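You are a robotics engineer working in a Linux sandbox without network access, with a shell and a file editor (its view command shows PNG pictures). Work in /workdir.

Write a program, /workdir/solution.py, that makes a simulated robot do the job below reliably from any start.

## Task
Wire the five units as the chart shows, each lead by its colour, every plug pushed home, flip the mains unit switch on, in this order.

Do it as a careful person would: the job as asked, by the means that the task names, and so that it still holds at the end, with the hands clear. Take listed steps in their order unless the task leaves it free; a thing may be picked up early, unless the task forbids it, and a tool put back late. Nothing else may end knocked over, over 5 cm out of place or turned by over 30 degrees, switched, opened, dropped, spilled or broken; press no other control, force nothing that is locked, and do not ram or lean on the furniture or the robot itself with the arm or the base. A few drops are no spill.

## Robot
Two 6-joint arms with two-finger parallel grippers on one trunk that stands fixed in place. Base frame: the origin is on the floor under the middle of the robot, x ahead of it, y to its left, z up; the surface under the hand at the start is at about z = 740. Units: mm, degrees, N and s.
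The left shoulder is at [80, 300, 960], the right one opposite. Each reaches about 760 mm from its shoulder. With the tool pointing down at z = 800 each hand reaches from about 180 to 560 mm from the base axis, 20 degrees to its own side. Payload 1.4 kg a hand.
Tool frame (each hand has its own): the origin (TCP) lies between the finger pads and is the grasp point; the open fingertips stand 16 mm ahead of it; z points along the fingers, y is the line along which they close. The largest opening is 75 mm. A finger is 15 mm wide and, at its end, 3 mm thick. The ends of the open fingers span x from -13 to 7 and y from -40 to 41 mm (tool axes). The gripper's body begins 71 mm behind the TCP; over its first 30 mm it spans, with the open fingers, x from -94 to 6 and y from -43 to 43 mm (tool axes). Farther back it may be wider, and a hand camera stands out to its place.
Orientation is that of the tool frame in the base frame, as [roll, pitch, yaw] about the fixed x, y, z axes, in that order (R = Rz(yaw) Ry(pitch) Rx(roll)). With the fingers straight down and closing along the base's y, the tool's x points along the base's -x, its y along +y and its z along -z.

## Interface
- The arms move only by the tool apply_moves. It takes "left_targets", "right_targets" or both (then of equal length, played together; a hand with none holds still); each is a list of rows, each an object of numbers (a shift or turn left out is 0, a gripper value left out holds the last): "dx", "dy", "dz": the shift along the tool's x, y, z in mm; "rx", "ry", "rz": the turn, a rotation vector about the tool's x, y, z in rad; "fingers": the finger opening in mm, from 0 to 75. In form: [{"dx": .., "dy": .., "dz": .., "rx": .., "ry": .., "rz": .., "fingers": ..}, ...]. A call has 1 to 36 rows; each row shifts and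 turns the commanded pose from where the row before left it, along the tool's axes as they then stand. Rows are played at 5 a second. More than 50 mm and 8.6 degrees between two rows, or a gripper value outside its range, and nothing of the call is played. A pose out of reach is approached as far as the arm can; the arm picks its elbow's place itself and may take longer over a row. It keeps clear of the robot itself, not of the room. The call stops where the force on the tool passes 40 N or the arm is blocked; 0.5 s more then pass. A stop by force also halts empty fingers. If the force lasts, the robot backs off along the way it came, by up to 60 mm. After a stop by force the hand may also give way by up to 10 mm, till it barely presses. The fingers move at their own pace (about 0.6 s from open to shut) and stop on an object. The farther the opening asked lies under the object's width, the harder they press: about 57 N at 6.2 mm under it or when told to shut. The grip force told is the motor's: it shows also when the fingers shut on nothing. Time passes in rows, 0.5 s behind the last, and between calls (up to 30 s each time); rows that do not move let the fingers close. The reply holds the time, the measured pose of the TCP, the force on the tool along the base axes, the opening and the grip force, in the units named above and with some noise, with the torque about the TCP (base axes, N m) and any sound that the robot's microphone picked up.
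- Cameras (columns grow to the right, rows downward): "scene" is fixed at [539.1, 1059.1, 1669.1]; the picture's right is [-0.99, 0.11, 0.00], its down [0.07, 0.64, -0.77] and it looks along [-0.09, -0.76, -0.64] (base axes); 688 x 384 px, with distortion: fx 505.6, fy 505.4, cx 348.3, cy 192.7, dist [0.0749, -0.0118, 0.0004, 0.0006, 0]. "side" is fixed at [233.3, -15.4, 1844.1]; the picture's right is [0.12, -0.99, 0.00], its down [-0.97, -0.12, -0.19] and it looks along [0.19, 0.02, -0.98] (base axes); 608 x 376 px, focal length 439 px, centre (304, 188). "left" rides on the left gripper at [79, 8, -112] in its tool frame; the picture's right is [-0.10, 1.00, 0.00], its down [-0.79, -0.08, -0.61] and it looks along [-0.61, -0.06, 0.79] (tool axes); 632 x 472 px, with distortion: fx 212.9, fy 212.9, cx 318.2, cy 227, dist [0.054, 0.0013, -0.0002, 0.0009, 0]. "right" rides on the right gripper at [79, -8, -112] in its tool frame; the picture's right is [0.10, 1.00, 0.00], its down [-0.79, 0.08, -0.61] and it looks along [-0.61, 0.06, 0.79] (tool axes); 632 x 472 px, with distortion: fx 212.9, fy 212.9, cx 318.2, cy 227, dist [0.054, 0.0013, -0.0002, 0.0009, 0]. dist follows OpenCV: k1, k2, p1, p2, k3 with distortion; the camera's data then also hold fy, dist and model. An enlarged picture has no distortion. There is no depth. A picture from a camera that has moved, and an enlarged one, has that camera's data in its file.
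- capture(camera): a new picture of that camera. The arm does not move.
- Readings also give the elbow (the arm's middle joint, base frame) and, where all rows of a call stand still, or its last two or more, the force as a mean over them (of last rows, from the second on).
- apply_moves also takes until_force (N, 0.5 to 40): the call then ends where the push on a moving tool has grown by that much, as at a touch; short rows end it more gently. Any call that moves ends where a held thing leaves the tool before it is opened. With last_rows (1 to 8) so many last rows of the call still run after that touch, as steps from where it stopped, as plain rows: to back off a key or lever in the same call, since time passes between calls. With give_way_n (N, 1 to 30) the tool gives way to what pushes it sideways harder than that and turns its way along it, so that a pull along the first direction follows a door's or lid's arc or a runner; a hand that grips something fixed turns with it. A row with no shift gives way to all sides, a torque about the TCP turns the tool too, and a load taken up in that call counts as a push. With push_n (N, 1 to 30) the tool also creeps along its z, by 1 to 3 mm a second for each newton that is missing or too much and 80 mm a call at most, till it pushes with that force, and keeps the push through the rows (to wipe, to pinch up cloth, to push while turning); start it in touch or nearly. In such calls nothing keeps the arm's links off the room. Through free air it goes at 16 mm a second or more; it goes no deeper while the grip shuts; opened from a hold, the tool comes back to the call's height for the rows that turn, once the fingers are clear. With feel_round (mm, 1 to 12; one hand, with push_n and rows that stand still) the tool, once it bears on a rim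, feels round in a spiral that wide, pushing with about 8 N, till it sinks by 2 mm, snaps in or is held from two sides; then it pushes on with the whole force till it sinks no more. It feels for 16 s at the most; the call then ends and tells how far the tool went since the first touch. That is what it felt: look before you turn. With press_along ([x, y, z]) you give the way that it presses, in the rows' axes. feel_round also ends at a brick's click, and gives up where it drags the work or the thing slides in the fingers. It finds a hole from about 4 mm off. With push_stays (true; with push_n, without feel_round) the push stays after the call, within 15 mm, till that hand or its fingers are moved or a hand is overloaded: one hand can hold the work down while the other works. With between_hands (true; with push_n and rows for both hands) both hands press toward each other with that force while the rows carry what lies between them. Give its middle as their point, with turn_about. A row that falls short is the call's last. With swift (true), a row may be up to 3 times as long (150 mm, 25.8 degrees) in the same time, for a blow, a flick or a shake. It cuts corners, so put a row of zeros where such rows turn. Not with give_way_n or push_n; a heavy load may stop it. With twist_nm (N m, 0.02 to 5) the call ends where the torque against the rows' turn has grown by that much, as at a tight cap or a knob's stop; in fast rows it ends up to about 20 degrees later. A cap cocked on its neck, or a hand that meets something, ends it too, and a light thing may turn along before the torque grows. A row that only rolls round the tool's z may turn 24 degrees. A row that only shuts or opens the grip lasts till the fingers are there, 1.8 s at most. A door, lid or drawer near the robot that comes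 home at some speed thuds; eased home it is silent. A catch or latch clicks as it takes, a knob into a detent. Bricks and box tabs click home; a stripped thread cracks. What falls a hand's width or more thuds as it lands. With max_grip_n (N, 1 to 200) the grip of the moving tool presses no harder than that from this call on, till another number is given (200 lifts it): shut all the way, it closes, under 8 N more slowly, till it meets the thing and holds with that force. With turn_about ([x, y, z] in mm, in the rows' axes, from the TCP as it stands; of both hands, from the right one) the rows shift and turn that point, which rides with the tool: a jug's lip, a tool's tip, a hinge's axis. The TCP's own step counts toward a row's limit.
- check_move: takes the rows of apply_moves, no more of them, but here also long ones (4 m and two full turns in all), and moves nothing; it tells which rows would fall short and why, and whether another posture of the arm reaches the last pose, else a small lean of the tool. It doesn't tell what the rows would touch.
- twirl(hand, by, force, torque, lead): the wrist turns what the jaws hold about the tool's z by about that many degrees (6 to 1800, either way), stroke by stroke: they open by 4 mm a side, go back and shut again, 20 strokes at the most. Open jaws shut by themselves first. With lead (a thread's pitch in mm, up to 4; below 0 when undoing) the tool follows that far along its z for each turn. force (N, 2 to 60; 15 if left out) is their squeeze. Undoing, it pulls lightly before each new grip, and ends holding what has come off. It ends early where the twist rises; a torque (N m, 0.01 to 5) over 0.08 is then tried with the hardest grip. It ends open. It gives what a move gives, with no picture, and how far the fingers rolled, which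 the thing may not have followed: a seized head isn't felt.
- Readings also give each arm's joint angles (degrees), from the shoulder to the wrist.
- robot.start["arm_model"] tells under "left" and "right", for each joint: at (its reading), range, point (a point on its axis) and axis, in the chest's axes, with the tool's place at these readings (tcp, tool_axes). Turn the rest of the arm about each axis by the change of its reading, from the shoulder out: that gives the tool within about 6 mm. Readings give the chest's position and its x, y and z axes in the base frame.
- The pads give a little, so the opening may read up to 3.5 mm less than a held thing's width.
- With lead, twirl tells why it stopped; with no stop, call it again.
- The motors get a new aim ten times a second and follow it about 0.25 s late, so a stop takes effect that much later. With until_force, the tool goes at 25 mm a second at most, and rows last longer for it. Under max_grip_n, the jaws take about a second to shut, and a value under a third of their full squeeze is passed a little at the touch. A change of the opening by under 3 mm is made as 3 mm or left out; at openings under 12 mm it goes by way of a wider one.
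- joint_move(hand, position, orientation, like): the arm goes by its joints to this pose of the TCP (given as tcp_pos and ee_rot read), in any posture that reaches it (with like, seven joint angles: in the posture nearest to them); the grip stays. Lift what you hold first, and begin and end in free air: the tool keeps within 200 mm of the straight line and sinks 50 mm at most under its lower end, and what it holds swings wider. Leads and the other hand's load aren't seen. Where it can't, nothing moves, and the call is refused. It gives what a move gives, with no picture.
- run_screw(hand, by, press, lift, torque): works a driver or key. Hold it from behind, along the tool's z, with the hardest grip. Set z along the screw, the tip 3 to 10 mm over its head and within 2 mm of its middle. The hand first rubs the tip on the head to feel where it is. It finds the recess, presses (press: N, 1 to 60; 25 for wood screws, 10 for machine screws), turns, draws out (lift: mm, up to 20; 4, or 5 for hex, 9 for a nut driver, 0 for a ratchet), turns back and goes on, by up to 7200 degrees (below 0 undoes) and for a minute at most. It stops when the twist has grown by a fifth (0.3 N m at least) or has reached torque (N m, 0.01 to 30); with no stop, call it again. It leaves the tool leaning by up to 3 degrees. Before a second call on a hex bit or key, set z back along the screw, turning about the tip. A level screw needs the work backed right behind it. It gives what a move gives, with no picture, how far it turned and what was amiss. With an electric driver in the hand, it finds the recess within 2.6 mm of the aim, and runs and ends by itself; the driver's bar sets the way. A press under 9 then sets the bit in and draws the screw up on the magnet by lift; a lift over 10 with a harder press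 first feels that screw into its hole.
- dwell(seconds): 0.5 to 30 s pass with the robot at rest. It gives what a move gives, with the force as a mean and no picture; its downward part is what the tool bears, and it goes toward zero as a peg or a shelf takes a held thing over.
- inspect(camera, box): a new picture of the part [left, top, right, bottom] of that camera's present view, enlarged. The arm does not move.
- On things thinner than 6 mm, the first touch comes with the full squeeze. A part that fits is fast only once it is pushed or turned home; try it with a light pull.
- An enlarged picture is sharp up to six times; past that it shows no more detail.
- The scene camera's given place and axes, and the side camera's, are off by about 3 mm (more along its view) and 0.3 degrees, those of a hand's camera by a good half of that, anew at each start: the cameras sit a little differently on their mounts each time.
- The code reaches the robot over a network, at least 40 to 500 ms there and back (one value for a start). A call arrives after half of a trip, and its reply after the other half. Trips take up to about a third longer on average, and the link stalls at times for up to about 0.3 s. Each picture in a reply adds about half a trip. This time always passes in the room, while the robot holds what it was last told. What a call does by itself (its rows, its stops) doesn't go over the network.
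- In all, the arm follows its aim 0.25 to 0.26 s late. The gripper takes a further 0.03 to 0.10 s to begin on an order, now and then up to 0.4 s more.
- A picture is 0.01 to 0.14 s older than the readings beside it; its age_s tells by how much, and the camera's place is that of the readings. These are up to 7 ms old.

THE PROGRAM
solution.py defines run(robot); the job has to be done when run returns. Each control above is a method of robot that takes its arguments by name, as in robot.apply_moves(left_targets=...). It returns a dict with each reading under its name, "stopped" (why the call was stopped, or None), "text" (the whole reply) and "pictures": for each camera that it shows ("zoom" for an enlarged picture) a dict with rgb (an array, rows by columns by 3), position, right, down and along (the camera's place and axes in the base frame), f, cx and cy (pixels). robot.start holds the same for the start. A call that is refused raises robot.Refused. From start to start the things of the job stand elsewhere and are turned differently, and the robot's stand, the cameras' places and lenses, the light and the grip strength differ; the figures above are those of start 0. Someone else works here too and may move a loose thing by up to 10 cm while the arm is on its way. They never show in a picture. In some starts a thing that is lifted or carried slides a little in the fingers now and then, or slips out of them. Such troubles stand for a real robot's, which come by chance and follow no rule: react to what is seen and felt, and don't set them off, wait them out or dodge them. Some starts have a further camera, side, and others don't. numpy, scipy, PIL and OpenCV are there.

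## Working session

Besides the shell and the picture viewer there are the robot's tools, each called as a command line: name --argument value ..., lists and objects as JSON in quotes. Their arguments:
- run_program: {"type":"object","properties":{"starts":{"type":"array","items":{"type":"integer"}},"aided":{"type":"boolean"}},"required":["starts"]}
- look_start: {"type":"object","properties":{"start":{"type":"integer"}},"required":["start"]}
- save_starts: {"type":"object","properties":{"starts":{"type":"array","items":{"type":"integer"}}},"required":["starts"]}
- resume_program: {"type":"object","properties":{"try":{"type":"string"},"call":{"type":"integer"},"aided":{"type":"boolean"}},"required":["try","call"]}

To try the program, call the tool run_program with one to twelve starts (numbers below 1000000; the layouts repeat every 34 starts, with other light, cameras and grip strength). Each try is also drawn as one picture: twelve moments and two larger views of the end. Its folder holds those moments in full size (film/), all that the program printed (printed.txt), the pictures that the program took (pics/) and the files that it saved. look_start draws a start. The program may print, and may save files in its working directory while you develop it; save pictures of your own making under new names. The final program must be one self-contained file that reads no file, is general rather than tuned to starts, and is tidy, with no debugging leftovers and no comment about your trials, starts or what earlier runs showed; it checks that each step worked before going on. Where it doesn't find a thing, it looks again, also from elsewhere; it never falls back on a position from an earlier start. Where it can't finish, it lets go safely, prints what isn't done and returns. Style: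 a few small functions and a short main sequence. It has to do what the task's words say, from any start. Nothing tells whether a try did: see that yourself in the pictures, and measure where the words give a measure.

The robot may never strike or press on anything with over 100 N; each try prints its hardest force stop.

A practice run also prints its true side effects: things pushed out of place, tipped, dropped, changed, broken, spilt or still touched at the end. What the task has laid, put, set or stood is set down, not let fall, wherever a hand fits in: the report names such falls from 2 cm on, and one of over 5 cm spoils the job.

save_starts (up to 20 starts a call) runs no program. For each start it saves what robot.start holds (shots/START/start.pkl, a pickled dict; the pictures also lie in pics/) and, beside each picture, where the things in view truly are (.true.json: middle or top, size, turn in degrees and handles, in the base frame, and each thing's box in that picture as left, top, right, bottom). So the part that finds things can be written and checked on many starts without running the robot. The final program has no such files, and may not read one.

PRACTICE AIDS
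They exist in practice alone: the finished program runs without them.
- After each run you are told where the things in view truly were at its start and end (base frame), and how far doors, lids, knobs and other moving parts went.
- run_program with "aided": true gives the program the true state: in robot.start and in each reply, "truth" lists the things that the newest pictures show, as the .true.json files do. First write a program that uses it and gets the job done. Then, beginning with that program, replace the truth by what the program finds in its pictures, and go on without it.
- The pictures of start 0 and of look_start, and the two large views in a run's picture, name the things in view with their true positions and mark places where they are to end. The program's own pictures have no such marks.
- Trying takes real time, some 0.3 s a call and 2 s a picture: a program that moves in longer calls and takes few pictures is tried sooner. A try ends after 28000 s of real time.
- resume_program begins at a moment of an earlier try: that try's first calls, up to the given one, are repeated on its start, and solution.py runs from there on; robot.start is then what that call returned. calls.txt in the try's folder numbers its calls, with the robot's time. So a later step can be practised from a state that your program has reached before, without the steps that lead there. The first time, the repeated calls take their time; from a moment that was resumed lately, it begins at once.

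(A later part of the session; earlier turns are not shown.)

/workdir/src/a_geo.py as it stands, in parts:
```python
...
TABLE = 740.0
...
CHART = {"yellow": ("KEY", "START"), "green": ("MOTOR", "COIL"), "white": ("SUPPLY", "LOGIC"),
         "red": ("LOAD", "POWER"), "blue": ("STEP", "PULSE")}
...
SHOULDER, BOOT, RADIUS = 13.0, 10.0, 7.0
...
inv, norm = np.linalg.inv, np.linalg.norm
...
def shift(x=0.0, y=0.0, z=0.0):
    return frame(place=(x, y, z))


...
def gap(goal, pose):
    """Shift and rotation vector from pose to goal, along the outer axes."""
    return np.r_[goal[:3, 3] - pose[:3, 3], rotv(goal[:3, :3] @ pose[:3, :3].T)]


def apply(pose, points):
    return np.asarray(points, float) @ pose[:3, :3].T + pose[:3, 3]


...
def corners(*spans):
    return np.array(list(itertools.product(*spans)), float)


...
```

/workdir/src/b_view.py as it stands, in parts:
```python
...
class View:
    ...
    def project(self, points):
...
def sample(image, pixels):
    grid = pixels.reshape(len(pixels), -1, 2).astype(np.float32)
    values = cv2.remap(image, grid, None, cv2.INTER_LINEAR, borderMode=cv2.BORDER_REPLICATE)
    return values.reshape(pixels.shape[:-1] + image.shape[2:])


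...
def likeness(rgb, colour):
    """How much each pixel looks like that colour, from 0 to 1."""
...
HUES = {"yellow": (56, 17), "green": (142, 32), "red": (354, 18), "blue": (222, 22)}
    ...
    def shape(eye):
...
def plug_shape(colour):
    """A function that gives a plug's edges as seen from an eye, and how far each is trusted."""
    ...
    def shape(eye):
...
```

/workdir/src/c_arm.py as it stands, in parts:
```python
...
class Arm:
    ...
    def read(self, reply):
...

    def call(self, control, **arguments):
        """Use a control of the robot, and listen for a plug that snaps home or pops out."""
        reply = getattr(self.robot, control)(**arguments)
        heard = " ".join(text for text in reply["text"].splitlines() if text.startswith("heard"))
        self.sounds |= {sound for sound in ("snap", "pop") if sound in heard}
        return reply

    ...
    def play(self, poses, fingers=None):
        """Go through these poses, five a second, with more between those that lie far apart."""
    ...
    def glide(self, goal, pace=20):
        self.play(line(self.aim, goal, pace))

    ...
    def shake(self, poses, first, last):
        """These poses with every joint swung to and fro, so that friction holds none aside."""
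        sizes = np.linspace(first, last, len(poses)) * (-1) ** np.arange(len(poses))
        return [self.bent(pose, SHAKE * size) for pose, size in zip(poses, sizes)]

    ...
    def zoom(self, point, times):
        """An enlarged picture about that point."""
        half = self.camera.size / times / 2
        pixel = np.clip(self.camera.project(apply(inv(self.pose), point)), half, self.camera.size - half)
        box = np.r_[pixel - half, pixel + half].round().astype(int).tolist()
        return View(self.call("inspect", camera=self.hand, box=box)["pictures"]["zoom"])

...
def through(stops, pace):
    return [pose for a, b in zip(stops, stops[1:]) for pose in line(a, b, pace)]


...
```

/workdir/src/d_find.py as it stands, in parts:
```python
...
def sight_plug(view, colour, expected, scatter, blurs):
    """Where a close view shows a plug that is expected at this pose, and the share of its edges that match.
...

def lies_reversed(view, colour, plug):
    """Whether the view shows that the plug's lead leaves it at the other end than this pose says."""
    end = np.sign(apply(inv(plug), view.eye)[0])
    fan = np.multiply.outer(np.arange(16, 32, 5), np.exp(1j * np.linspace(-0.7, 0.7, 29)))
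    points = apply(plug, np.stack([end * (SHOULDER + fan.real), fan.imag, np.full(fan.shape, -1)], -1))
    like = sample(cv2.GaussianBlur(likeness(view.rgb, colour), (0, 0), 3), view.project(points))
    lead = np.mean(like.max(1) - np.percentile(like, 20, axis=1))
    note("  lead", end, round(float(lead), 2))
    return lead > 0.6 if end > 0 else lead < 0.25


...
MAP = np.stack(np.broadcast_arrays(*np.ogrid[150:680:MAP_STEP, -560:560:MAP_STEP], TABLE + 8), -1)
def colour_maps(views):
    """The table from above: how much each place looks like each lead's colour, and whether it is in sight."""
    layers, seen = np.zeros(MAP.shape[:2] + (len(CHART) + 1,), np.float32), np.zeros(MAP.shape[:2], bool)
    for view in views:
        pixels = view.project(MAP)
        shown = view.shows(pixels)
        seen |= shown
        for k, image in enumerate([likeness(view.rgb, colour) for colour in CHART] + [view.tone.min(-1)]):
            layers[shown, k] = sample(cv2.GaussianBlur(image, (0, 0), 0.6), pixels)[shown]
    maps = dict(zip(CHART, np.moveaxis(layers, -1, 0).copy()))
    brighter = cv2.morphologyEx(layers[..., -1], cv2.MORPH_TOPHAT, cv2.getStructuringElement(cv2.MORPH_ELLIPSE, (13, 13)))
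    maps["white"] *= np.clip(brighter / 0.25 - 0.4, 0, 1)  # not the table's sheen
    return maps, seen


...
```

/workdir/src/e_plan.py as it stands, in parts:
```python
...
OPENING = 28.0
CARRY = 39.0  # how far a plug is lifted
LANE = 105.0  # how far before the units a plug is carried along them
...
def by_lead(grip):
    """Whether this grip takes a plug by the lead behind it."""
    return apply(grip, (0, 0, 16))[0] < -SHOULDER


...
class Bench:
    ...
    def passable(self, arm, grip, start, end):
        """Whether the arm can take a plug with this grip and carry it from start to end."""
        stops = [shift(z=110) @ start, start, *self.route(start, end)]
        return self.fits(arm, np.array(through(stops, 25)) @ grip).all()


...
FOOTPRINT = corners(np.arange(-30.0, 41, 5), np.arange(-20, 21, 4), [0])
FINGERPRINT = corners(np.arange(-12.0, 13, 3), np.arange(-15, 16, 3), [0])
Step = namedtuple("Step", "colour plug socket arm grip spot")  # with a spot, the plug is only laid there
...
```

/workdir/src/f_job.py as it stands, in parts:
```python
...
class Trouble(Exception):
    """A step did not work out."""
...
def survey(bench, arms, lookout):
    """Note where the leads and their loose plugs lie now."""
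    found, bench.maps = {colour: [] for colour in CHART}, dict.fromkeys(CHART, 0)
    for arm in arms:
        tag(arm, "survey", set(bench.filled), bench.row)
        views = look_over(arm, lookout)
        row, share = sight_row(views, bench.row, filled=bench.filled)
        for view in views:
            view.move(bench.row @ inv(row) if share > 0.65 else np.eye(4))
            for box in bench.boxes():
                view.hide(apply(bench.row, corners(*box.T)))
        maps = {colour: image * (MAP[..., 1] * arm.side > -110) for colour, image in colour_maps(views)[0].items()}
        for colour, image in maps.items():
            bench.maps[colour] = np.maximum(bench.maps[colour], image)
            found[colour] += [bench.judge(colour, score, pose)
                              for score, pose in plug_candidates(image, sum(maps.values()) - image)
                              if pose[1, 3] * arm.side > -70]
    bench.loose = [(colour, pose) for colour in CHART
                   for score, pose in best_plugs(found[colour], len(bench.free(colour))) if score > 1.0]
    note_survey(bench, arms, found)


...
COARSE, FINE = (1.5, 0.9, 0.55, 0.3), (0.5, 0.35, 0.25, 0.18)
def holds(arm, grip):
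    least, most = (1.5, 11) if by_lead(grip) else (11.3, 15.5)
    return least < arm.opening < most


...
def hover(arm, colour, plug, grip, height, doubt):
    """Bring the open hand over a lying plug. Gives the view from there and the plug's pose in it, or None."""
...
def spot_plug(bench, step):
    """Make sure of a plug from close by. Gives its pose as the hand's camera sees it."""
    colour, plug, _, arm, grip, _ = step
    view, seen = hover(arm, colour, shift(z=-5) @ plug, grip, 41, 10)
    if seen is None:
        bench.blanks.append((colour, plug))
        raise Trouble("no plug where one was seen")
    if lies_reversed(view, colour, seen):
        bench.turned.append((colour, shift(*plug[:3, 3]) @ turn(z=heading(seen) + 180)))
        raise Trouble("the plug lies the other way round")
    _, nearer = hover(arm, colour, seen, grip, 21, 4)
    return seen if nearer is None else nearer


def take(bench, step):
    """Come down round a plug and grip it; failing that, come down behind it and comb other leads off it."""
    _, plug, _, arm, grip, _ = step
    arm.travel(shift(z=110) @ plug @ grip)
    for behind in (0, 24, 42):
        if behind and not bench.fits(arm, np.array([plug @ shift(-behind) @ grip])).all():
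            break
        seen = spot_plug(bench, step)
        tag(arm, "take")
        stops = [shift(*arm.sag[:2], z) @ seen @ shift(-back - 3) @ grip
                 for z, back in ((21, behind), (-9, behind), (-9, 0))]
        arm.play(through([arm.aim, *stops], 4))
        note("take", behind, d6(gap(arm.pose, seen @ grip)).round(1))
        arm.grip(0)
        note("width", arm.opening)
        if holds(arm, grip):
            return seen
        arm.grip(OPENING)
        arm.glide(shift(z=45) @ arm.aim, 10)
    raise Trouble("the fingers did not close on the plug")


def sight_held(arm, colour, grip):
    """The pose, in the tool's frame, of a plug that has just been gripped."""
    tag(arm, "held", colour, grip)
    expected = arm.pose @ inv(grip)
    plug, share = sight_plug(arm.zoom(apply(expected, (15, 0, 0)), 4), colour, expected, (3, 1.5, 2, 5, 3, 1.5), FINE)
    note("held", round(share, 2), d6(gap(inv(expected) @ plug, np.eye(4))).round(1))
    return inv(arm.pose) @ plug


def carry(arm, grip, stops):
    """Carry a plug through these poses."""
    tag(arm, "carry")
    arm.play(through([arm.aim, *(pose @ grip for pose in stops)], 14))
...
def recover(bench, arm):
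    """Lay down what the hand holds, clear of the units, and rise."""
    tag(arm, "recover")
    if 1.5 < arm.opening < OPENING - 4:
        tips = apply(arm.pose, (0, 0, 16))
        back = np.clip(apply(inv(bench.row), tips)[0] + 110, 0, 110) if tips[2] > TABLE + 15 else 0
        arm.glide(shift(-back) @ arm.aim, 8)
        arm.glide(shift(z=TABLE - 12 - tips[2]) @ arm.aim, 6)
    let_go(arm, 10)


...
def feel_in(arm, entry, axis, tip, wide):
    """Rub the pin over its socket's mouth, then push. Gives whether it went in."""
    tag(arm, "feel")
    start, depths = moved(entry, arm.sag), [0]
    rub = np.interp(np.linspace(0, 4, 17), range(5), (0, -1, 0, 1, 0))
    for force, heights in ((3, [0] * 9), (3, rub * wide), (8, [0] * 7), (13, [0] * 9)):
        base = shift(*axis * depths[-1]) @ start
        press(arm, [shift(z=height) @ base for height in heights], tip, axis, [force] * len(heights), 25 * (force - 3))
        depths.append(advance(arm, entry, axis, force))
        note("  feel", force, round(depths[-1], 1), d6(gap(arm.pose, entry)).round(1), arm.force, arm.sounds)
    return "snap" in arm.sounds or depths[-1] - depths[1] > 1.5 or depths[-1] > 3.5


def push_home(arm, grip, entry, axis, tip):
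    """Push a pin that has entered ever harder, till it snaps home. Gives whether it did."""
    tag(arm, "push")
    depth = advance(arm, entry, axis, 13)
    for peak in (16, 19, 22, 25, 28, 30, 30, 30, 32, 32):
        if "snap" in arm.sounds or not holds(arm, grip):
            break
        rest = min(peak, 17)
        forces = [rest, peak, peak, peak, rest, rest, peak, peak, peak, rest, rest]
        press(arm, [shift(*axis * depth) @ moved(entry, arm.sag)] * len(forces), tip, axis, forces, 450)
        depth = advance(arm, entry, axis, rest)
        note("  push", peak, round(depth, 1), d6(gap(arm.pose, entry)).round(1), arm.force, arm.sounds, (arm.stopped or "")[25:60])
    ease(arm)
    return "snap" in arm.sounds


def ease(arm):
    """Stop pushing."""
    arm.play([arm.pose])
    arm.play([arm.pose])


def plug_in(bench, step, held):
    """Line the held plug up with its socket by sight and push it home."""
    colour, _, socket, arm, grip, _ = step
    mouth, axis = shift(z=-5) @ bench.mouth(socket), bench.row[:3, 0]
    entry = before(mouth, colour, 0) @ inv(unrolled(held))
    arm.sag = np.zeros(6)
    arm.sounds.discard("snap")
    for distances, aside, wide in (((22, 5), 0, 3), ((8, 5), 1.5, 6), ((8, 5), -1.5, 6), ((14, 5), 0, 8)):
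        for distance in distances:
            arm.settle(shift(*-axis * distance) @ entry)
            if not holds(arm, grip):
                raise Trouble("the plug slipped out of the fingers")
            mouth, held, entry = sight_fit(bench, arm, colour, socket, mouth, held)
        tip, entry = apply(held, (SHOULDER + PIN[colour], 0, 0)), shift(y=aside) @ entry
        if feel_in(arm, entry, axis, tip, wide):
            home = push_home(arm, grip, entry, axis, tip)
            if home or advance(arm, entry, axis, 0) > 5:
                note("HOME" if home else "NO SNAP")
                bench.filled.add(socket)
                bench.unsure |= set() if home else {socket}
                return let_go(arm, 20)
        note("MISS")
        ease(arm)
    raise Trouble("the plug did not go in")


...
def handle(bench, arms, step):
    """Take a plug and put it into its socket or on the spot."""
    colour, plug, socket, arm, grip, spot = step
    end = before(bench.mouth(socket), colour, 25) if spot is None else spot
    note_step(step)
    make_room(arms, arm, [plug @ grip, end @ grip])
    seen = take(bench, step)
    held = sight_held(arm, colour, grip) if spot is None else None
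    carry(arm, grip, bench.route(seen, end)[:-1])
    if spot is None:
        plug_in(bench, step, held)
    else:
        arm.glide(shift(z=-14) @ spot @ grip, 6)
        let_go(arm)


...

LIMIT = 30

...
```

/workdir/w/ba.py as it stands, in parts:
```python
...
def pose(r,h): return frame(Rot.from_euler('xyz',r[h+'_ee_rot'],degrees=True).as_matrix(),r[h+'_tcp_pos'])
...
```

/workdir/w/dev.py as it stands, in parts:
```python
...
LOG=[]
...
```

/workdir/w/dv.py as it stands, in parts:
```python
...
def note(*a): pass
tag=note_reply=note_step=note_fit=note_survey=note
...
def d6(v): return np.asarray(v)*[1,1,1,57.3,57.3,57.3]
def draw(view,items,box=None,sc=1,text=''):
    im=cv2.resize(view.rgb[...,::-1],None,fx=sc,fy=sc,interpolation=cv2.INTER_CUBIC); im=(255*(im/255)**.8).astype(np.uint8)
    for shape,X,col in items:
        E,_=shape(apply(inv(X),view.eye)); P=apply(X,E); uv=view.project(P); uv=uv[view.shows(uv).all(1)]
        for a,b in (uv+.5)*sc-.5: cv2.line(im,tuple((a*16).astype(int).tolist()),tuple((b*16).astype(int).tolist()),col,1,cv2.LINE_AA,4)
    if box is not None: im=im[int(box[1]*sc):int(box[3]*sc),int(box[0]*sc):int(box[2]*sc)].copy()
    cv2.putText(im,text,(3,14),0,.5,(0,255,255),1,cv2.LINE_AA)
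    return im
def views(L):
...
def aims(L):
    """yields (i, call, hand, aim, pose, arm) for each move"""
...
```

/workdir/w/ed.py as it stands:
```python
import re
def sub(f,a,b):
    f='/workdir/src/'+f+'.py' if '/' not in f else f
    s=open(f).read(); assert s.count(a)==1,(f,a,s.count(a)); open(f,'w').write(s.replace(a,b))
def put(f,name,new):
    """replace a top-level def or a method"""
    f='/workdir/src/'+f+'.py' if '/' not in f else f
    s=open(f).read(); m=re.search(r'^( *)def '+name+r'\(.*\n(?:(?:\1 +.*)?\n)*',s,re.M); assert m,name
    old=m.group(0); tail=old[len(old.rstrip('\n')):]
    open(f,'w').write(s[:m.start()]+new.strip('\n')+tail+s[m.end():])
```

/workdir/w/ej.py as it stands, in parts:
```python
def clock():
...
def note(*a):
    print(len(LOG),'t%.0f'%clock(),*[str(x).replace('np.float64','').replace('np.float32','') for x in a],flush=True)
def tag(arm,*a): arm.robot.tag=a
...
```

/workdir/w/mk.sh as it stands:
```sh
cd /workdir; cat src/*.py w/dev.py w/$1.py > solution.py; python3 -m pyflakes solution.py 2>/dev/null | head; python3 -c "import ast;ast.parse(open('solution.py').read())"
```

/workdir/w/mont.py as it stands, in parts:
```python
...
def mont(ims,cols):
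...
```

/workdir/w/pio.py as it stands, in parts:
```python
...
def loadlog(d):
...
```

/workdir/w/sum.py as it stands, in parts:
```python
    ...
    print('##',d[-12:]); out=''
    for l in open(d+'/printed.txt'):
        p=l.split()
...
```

View /workdir/w/m.png

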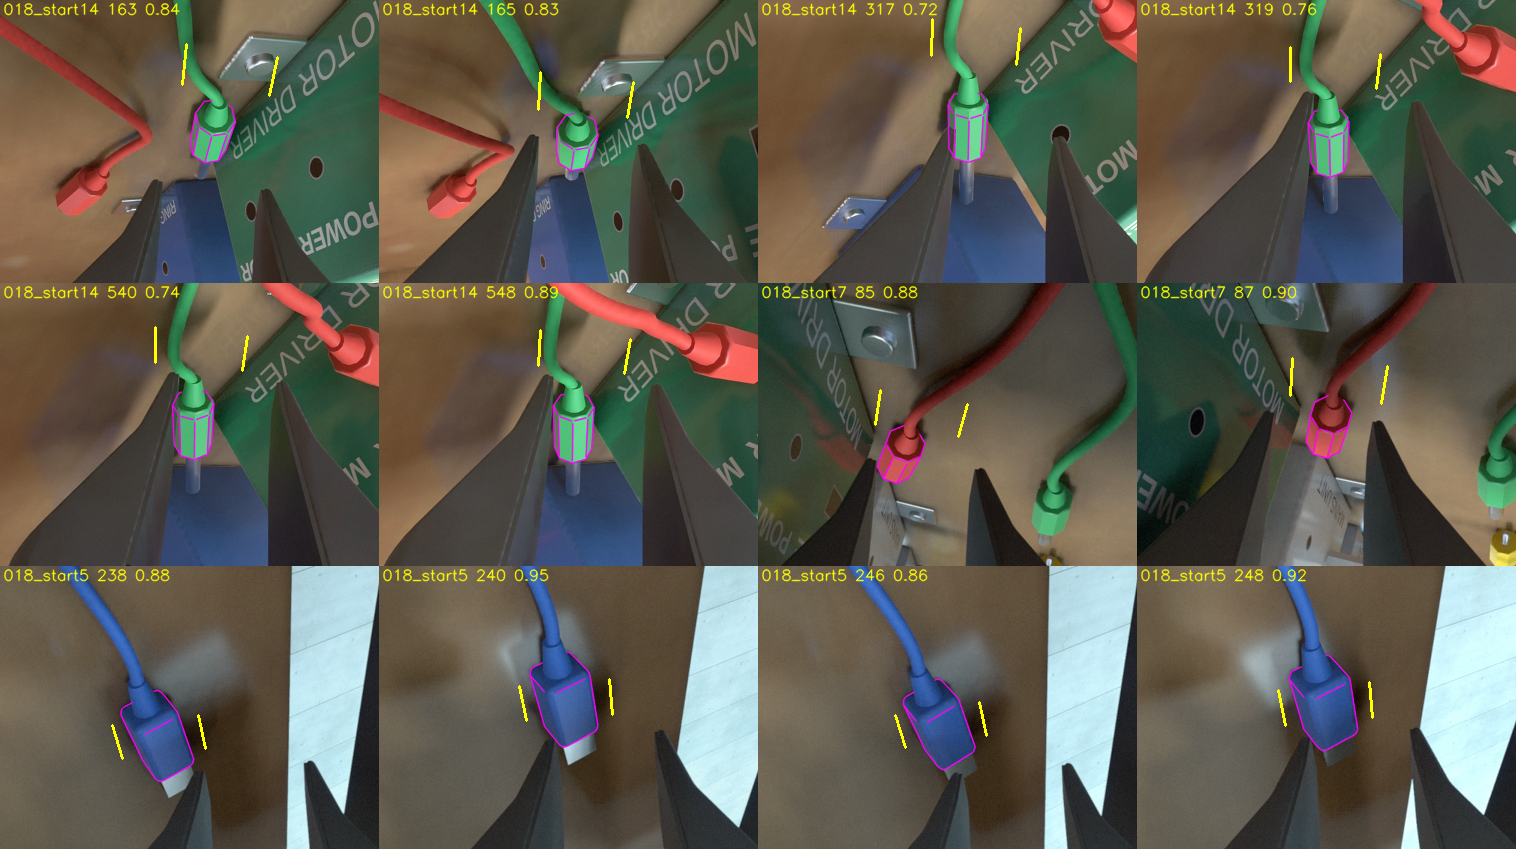

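```bash
cd /workdir && cat > w/lag.py <<'E'
from dv import *
import collections
D=collections.defaultdict(list); C=[]
for run in sys.argv[1:]:
    L=loadlog(run); prev=None
    for i,l,arm in aims(L):
        t=l['tag'][:1]
        if l['call']=='apply_moves' and t in(('carry',),('fit',),('hover',),('feel',)):
            D[t[0]].append((norm(gap(arm.aim,arm.pose)[:3]),norm(gap(arm.aim,arm.pose)[:2]),run[-7:],i,norm(arm.force)))
    for v in views(L):
        if v.tag[:1]==('held',) and v.call=='inspect':
            _,colour,grip=v.tag; e=v.tool@inv(grip)
            plug,share=sight_plug(v,colour,e,(3,1.5,2,5,3,1.5),FINE)
            pts=apply(plug,corners(np.arange(-10,11,2),(-2,0,2),[7])); px=v.project(pts)[None]
            like={c:float(sample(likeness(v.rgb,c),px).mean()) for c in CHART}
            C.append((like[colour]-max(x for c,x in like.items() if c!=colour),run[-7:],v.i,colour,np.round(list(like.values()),2)))
for k,v in D.items():
    v=sorted(v); a=np.array([x[0] for x in v]); b=np.array([x[1] for x in v]); print(k,len(v),np.percentile(a,[50,90,97]),np.percentile(b,[50,90,97]))
    print('   ',[(round(x[0]),round(x[1]),x[2],x[3],round(x[4])) for x in v[-12:]])
for c in sorted(C,key=lambda c:c[0])[:8]: print(c)
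E
python3 w/lag.py 018_start2 018_start3 018_start5 018_start6 018_start7 018_start10 018_start14 018_start18; cat w/pl.py
```

```text
from dv import *
import json,time
class R: pass
def things(s):
    T={}
    for f in glob.glob(f'shots/{s}/pics/*.true.json'):
        d=json.load(open(f)); d=d if isinstance(d,list) else d.get('things',d)
        for t in d: T[t['name'],tuple(t['centre'])]=t
    return list(T.values())
if __name__=='__main__':
  for s in map(int,sys.argv[1:]):
    r=R(); r.start=pickle.load(open(f'shots/{s}/start.pkl','rb')); arms=[Arm(r,'left'),Arm(r,'right')]; T=things(s)
    sw=[t for t in T if 'switch' in t['name']]; row=shift(sw[0]['centre'][0]-45,sw[0]['centre'][1]-8.5,740) if sw else shift(528,40,740)
    b=Bench(row); b.maps={c:np.zeros(MAP.shape[:2],np.float32) for c in CHART}
    for t in T:
        if t['name'].endswith(' plug'):
            c=t['name'].split()[0]; P=true_plug(t); lead=[u for u in T if u['name']==c+' lead']
            if lead and (P[:3,3]-lead[0]['centre'])@P[:3,0]<0: P=frame(P[:3,:3],t['centre'])@turn(z=180)@shift(t['size'][2]/2-PIN[c]-13)
            b.loose.append((c,shift(*P[:2,3],747)@turn(z=heading(P))))
    out=''
    for c,P in b.loose:
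        so=socket_for(b,c,P); d=plan_direct(b,arms,c,P,so); m=None if d else plan_move(b,arms,c,P,so)
        out+='d' if d else 'm' if m else f' [{c} {P[:2,3].round()} {heading(P):.0f} row {(P-row)[:2,3].round()}] '
    print(s,row[:2,3],'' if sw else '?',out,'xmin %.0f near %.0f'%(min(P[0,3] for c,P in b.loose),row[0,3]-max(P[0,3] for c,P in b.loose)),flush=True)Traceback (most recent call last):
  File "/workdir/w/lag.py", line 9, in <module>
    D[t[0]].append((norm(gap(arm.aim,arm.pose)[:3]),norm(gap(arm.aim,arm.pose)[:2]),run[-7:],i,norm(arm.force)))
                                                                                                    ^^^^^^^^^
AttributeError: 'Arm' object has no attribute 'force'
```

```bash
cd /workdir && sed -i "s/norm(arm.force)/norm(l['reply'][arm.hand+'_ft_force'])/" w/lag.py && python3 w/lag.py 018_start2 018_start3 018_start5 018_start6 018_start7 018_start10 018_start14 018_start18
```

```text
hover 250 [1.75 3.   3.71] [1.26 2.33 2.77]
    [(4, 2, 'start14', 162, 1), (4, 3, '_start7', 297, 0), (4, 3, 'start14', 199, 1), (4, 3, 'start14', 164, 1), (4, 2, '_start3', 317, 3), (4, 3, 'start14', 547, 1), (4, 2, '_start7', 331, 1), (4, 3, 'start14', 411, 4), (4, 3, '_start2', 204, 1), (6, 3, '_start3', 319, 6), (6, 1, '_start3', 207, 5), (7, 6, '_start2', 141, 2)]
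carry 304 [ 4.08 15.   22.9 ] [2.46 5.4  9.64]
    [(21, 4, 'start10', 315, 0), (22, 14, '_start2', 95, 8), (23, 9, 'start10', 369, 6), (23, 13, '_start2', 94, 10), (24, 9, 'start10', 368, 9), (37, 36, '_start3', 393, 6), (38, 36, '_start3', 390, 7), (42, 42, '_start3', 394, 14), (47, 41, '_start3', 391, 8), (51, 45, '_start3', 392, 6), (70, 69, '_start3', 443, 12), (72, 71, '_start3', 442, 12)]
fit 90 [ 3.15  5.37 74.6 ] [ 2.09  4.07 73.71]
    [(5, 4, 'start18', 411, 2), (5, 1, '_start2', 378, 1), (5, 4, 'start14', 575, 5), (5, 4, '_start2', 215, 1), (6, 4, 'start10', 61, 3), (28, 23, 'start14', 35, 3), (33, 25, 'start14', 59, 6), (42, 33, 'start14', 47, 9), (75, 74, '_start3', 494, 13), (75, 74, '_start3', 470, 14), (75, 74, '_start3', 518, 13), (85, 84, '_start3', 446, 17)]
feel 377 [ 49.61 103.16 109.52] [36.22 73.6  80.17]
    [(110, 74, 'start10', 67, 9), (110, 76, '_start3', 557, 13), (110, 76, '_start2', 123, 15), (110, 73, 'start14', 639, 9), (111, 75, 'start14', 581, 11), (112, 77, '_start7', 206, 10), (113, 85, '_start6', 242, 11), (114, 82, '_start6', 68, 14), (117, 98, '_start3', 500, 18), (118, 99, '_start3', 524, 18), (124, 103, '_start3', 476, 19), (128, 107, '_start3', 452, 19)]
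(-0.6221421957015991, '_start7', 195, 'yellow', array([0.  , 0.  , 0.62, 0.  , 0.  ]))
(-0.583253800868988, '_start5', 112, 'green', array([0.58, 0.  , 0.  , 0.  , 0.  ]))
(-0.5248241033405066, 'start14', 137, 'yellow', array([0.03, 0.  , 0.56, 0.  , 0.  ]))
(-0.5059855580329895, '_start6', 22, 'green', array([0.51, 0.  , 0.  , 0.  , 0.  ]))
(-0.4198704659938812, '_start3', 94, 'green', array([0.42, 0.  , 0.  , 0.  , 0.  ]))
(-0.37346452474594116, '_start7', 125, 'green', array([0.37, 0.  , 0.  , 0.  , 0.  ]))
(-0.3238579658791423, '_start3', 291, 'red', array([0.  , 0.  , 0.32, 0.  , 0.  ]))
(-0.30763284862041473, 'start14', 342, 'red', array([0.  , 0.  , 0.38, 0.07, 0.  ]))
```

```bash
cd /workdir && cat > w/hc.py <<'E'
from dv import *
ims=[]
for a in sys.argv[1:]:
  run,*idx=a.split(','); L=loadlog(run); idx=[int(i) for i in idx]
  for v in views(L):
    if v.tag[:1]==('held',) and v.call=='inspect' and any(abs(v.i-i)<=4 for i in idx):
        _,colour,grip=v.tag; e=v.tool@inv(grip)
        plug,share=sight_plug(v,colour,e,(3,1.5,2,5,3,1.5),FINE)
        im=draw(v,[(plug_shape(colour),plug,(255,0,255))],sc=.6,text=f'{run} {v.i} {colour} {share:.2f}')
        for p in v.project(apply(plug,corners(np.arange(-10,11,4),(-2,2),[7])))*.6: cv2.circle(im,tuple(p.astype(int).tolist()),1,(0,0,0))
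        ims.append(im)
cv2.imwrite('w/m.png',mont(ims,4))
E
python3 w/hc.py 018_start7,195 018_start5,112 018_start14,137,342,30 018_start6,22 018_start3,291,441
```

```text
(no output)
```

View /workdir/w/m.png

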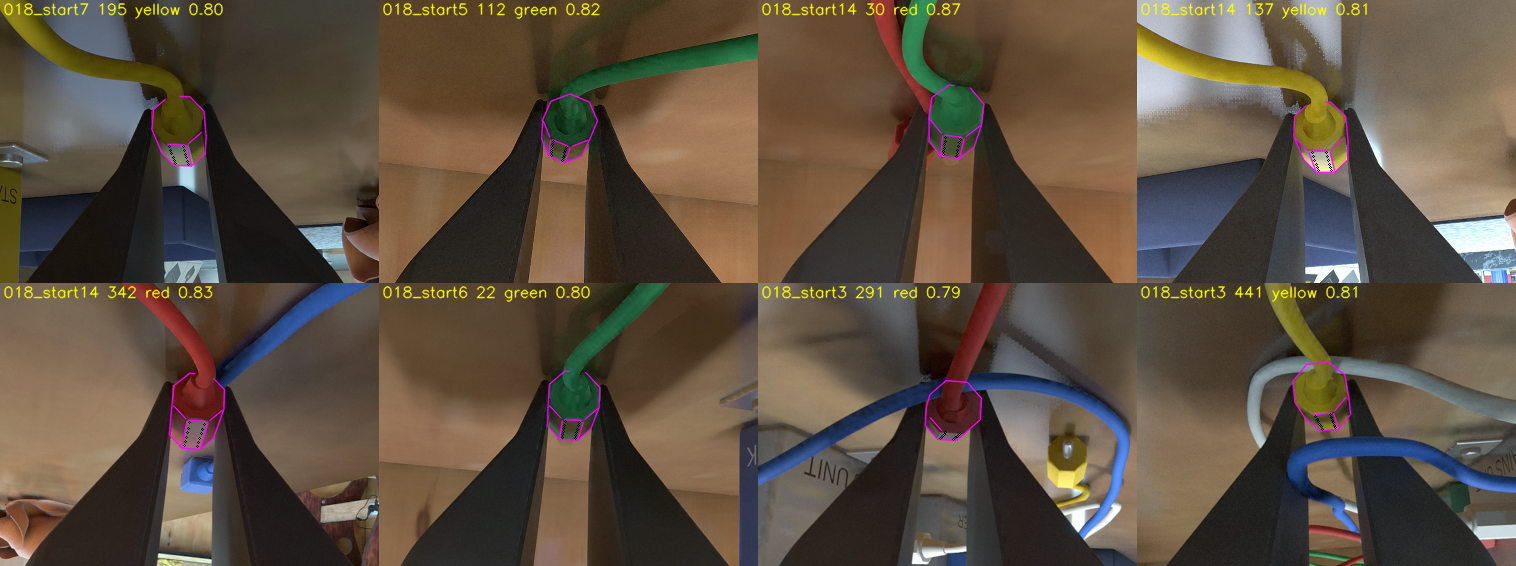

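```bash
cd /workdir && cat > /tmp/p1.py <<'E'
import sys; sys.path.insert(0,'/workdir/w')
from ed import *
put('d_find','lies_reversed','''
def lead_fan(view, colour, plug, end, height):
    """Points on arcs about one end of a lying plug, in its frame, and how much each looks like its lead."""
    fan = np.multiply.outer(np.arange(16, 32, 5), np.exp(1j * np.linspace(-0.7, 0.7, 29)))
    points = np.stack([end * (SHOULDER + fan.real), fan.imag, np.full(fan.shape, height)], -1)
    return points, sample(cv2.GaussianBlur(likeness(view.rgb, colour), (0, 0), 3), view.project(apply(plug, points)))


def lies_reversed(view, colour, plug):
    """Whether the view shows that the plug's lead leaves it at the other end than this pose says."""
    end = np.sign(apply(inv(plug), view.eye)[0])
    like = lead_fan(view, colour, plug, end, -1)[1]
    lead = np.mean(like.max(1) - np.percentile(like, 20, axis=1))
    note("  lead", end, round(float(lead), 2))
    return lead > 0.6 if end > 0 else lead < 0.25


def lead_aside(view, colour, plug):
    """How far to the side the lead has curved some way behind its plug."""
    points, like = lead_fan(view, colour, plug, -1, -4)
    note("  aside", round(np.average(points[-1, :, 1], weights=like[-1] ** 2 + 1e-3), 1))
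    return np.average(points[-1, :, 1], weights=like[-1] ** 2 + 1e-3)


def plug_colour(view, plug):
    """The colour of a plug that is seen from behind."""
    pixels = view.project(apply(plug, corners([-SHOULDER], np.arange(-4, 5), np.arange(-4, 5))))[None]
    return max(CHART, key=lambda colour: sample(likeness(view.rgb, colour), pixels).mean() / (1 + (colour == "white")))
''')
sub('d_find','''    """The table from above: how much each place looks like each lead's colour, and whether it is in sight."""
    layers, seen = np.zeros(MAP.shape[:2] + (len(CHART) + 1,), np.float32), np.zeros(MAP.shape[:2], bool)''','''    """The table from above: how much each place looks like each lead's colour."""
    layers = np.zeros(MAP.shape[:2] + (len(CHART) + 1,), np.float32)''')
sub('d_find','''        seen |= shown
''','')
sub('d_find','return maps, seen','return maps')
sub('f_job','colour_maps(views)[0].items()','colour_maps(views).items()')
sub('c_arm','''    def call(self, control''','''    def held_back(self, most):
        """Whether the last move was stopped, or left the tool that far beside its aim."""
        return self.stopped or norm((self.aim - self.pose)[:2, 3]) > most

    def call(self, control''')
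put('e_plan','route','''
    def route(self, start, end, lift=CARRY):
        """The poses that a plug is carried through: up, out to the lane before the units, along it and in."""
        def lifted(pose, lane):
            back = max(0.0, (inv(self.row) @ pose)[0, 3] + LANE) if lane else 0.0
            return shift(*(-back * self.row[:2, 0]), TABLE + RADIUS + lift - pose[2, 3]) @ pose
        return [lifted(start, False), lifted(start, True), lifted(end, True), lifted(end, False)]
''')
sub('e_plan','*self.route(start, end)]','*self.route(start, end), end]')
sub('e_plan','np.arange(-15, 16, 3), [0])','np.arange(-18, 19, 3), [0])')
sub('f_job','(1.5, 11) if by_lead','(0.5, 11) if by_lead')
sub('f_job','if 1.5 < arm.opening < OPENING - 4','if 0.5 < arm.opening < OPENING - 4')
sub('f_job','''    _, nearer = hover(arm, colour, seen, grip, 21, 4)
    return seen if nearer is None else nearer''','''    if by_lead(grip):
        return seen @ shift(y=lead_aside(view, colour, seen))
    _, nearer = hover(arm, colour, seen, grip, 21, 4)
    return seen if nearer is None else nearer''')
sub('f_job','''        note("take", behind,''','''        if behind:
            arm.glide(shift(*(seen @ grip - arm.pose)[:2, 3]) @ arm.aim, 4)
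        if abs(grip[2, 1]) > 0.1:  # leaning fingers would leave the table as they close
            arm.play(arm.shake([shift(z=-4) @ arm.aim] * 8, 0.7, 0.3), 10 if by_lead(grip) else 19)
        note("take", behind,''')
put('f_job','sight_held','''
def sight_held(arm, colour, grip):
    """The pose, in the tool's frame, of a plug that has just been gripped."""
    tag(arm, "held", colour, grip)
    expected = arm.pose @ inv(grip)
    view = arm.zoom(apply(expected, (15, 0, 0)), 4)
    plug, share = sight_plug(view, colour, expected, (3, 1.5, 2, 5, 3, 1.5), FINE)
    note("held", round(share, 2), d6(gap(inv(expected) @ plug, np.eye(4))).round(1))
    if plug_colour(view, plug) != colour:
        raise Trouble("the fingers hold another plug")
    return inv(arm.pose) @ plug
''')
put('f_job','carry','''
def follow(arm, grip, stops):
    """Take a plug through these poses, a stretch at a time. Gives False if the hand is held back on the way."""
    poses = through([arm.aim, *(pose @ grip for pose in stops)], 14)
    for first in range(0, len(poses), 5):
        arm.play(poses[first:first + 5])
        if not holds(arm, grip):
            raise Trouble("the plug slipped out of the fingers")
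        if arm.held_back(24):
            note("SNAG", (arm.aim - arm.pose)[:3, 3].round())
            ease(arm)
            return False
    return True


def carry(bench, arm, grip, start, end):
    """Carry a plug low over the table; if it catches in a lead's loop, lift it out of that."""
    tag(arm, "carry")
    low = bench.route(start, end)
    if not (follow(arm, grip, low)
            or follow(arm, grip, bench.route(arm.pose @ inv(grip), end, 2.5 * CARRY)[:3] + low[2:])):
        raise Trouble("the plug was held back on its way")
''')
sub('f_job','carry(arm, grip, bench.route(seen, end)[:-1])','carry(bench, arm, grip, seen, end)')
sub('f_job','''            if not holds(arm, grip):
                raise Trouble("the plug slipped out of the fingers")
            mouth, held''','''            if arm.held_back(22) or not holds(arm, grip):
                raise Trouble("the plug was lost or held back before its socket")
            mouth, held''')
sub('f_job','depths[-1] - depths[1] > 1.5 or depths[-1] > 3.5','depths[-1] > np.clip(depths[1] + 1.8, 2.5, 7)')
sub('f_job','(16, 19, 22, 25, 28, 30, 30, 30, 32, 32)','(16, 19, 22, 25, 28, 30, 30, 30, 32, 32, 32, 32)')
sub('f_job','''    tag(arm, "recover")
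''','''    tag(arm, "recover")
    ease(arm)
''')
sub('f_job','LIMIT = 30','LIMIT = 45')
sub('/workdir/w/ej.py',"""    print(len(LOG),'t%.0f'%clock(),*[str(x).replace('np.float64','').replace('np.float32','') for x in a],flush=True)""",
"""    with open('notes.txt','a') as f: _print(len(LOG),'t%.0f'%clock(),*[str(x).replace('np.float64','').replace('np.float32','') for x in a],file=f)
_print=print
def print(*a):
    _print(*a)
    with open('notes.txt','a') as f: _print(*a,file=f)""")
sub('/workdir/w/sum.py',"open(d+'/printed.txt')","open((glob.glob(d+'/**/notes.txt',recursive=True)+[d+'/printed.txt'])[0])")
E
python3 /tmp/p1.py && sh w/mk.sh ej && cat > w/hc2.py <<'E'
from dv import *
C=[]
for run in sys.argv[1:]:
    L=loadlog(run)
    for v in views(L):
        if v.tag[:1]==('held',) and v.call=='inspect':
            _,colour,grip=v.tag; e=v.tool@inv(grip)
            plug,share=sight_plug(v,colour,e,(3,1.5,2,5,3,1.5),FINE)
            px=v.project(apply(plug,corners([-SHOULDER],np.arange(-4,5),np.arange(-4,5))))[None]
            like={c:float(sample(likeness(v.rgb,c),px).mean()) for c in CHART}
            C.append((round(like[colour]-max(x for c,x in like.items() if c!=colour),2),run[-7:],v.i,colour,plug_colour(v,plug),np.round(list(like.values()),2)))
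for c in sorted(C,key=lambda c:c[0])[:14]: print(c)
E
python3 w/hc2.py 018_start2 018_start3 018_start5 018_start6 018_start7 018_start10 018_start14 018_start18 016_start0 016_start1; ls runs/018_start2
```

```text
(-1.0, 'start14', 30, 'red', 'green', array([0., 1., 0., 0., 0.]))
(0.0, '_start2', 56, 'white', 'white', array([0., 0., 0., 0., 0.]))
(0.0, '_start7', 57, 'white', 'yellow', array([0., 0., 0., 0., 0.]))
(0.0, 'start18', 281, 'white', 'white', array([0., 0., 0., 0., 0.]))
(0.1, '_start7', 23, 'white', 'white', array([0. , 0. , 0.1, 0. , 0. ]))
(0.14, '_start6', 160, 'white', 'white', array([0.  , 0.  , 0.14, 0.  , 0.  ]))
(0.15, '_start3', 179, 'white', 'white', array([0.  , 0.  , 0.15, 0.  , 0.  ]))
(0.3, '_start5', 180, 'white', 'white', array([0. , 0. , 0.3, 0. , 0. ]))
(0.35, 'start18', 250, 'white', 'white', array([0.  , 0.  , 0.35, 0.  , 0.  ]))
(0.43, '_start6', 199, 'white', 'white', array([0.  , 0.  , 0.43, 0.  , 0.  ]))
(0.44, '_start1', 193, 'white', 'white', array([0.  , 0.  , 0.44, 0.  , 0.  ]))
(0.47, '_start0', 161, 'white', 'white', array([0.  , 0.  , 0.47, 0.  , 0.  ]))
(0.49, '_start6', 57, 'green', 'green', array([0.  , 0.49, 0.  , 0.  , 0.  ]))
(0.5, '_start1', 87, 'green', 'green', array([0. , 0.5, 0. , 0. , 0. ]))
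calls.txt
film
film.png
log.pkl
pics
printed.txt
solution.py
```

```bash
cd /workdir && cat > /tmp/p2.py <<'E'
import sys; sys.path.insert(0,'/workdir/w')
from ed import *
put('d_find','plug_colour','''
def plug_colour(view, plug):
    """The colour of a plug that is seen from behind. In the hand's shade, white shows only as a lack of colour."""
    pixels = view.project(apply(plug, corners([-SHOULDER], np.arange(-4, 5), np.arange(-4, 5))))[None]
    shares = {colour: sample(likeness(view.rgb, colour), pixels).mean() for colour in HUES} | {"white": 0.2}
    return max(shares, key=shares.get)
''')
E
python3 /tmp/p2.py && sh w/mk.sh ej && python3 - <<'E'
import re
s=open('/workdir/w/hc2.py').read()
s=s.replace("round(like[colour]-max(x for c,x in like.items() if c!=colour),2)","round((like[colour] if colour!='white' else .4)-max(x for c,x in like.items() if c not in(colour,'white')),2)")
open('/workdir/w/hc2.py','w').write(s)
E
python3 w/hc2.py 018_start2 018_start3 018_start5 018_start6 018_start7 018_start10 018_start14 018_start18 016_start0 016_start1 | cut -c1-100; python3 w/hc2.py 018_start2 018_start3 018_start5 018_start6 018_start7 018_start10 018_start14 018_start18 016_start0 016_start1 >/dev/null; python3 --version
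```

```text
(-1.0, 'start14', 30, 'red', 'green', array([0., 1., 0., 0., 0.]))
(0.4, '_start2', 23, 'white', 'white', array([0.  , 0.  , 0.59, 0.  , 0.  ]))
(0.4, '_start2', 56, 'white', 'white', array([0., 0., 0., 0., 0.]))
(0.4, '_start3', 129, 'white', 'white', array([0.  , 0.  , 0.71, 0.  , 0.  ]))
(0.4, '_start3', 179, 'white', 'white', array([0.  , 0.  , 0.15, 0.  , 0.  ]))
(0.4, '_start5', 180, 'white', 'white', array([0. , 0. , 0.3, 0. , 0. ]))
(0.4, '_start5', 212, 'white', 'white', array([0.  , 0.  , 0.68, 0.  , 0.  ]))
(0.4, '_start6', 160, 'white', 'white', array([0.  , 0.  , 0.14, 0.  , 0.  ]))
(0.4, '_start6', 199, 'white', 'white', array([0.  , 0.  , 0.43, 0.  , 0.  ]))
(0.4, '_start7', 23, 'white', 'white', array([0. , 0. , 0.1, 0. , 0. ]))
(0.4, '_start7', 57, 'white', 'white', array([0., 0., 0., 0., 0.]))
(0.4, 'start10', 88, 'white', 'white', array([0.  , 0.  , 0.86, 0.  , 0.  ]))
(0.4, 'start10', 122, 'white', 'white', array([0.  , 0.  , 0.93, 0.  , 0.  ]))
(0.4, 'start14', 257, 'white', 'white', array([0., 0., 1., 0., 0.]))
Python 3.13.15
```

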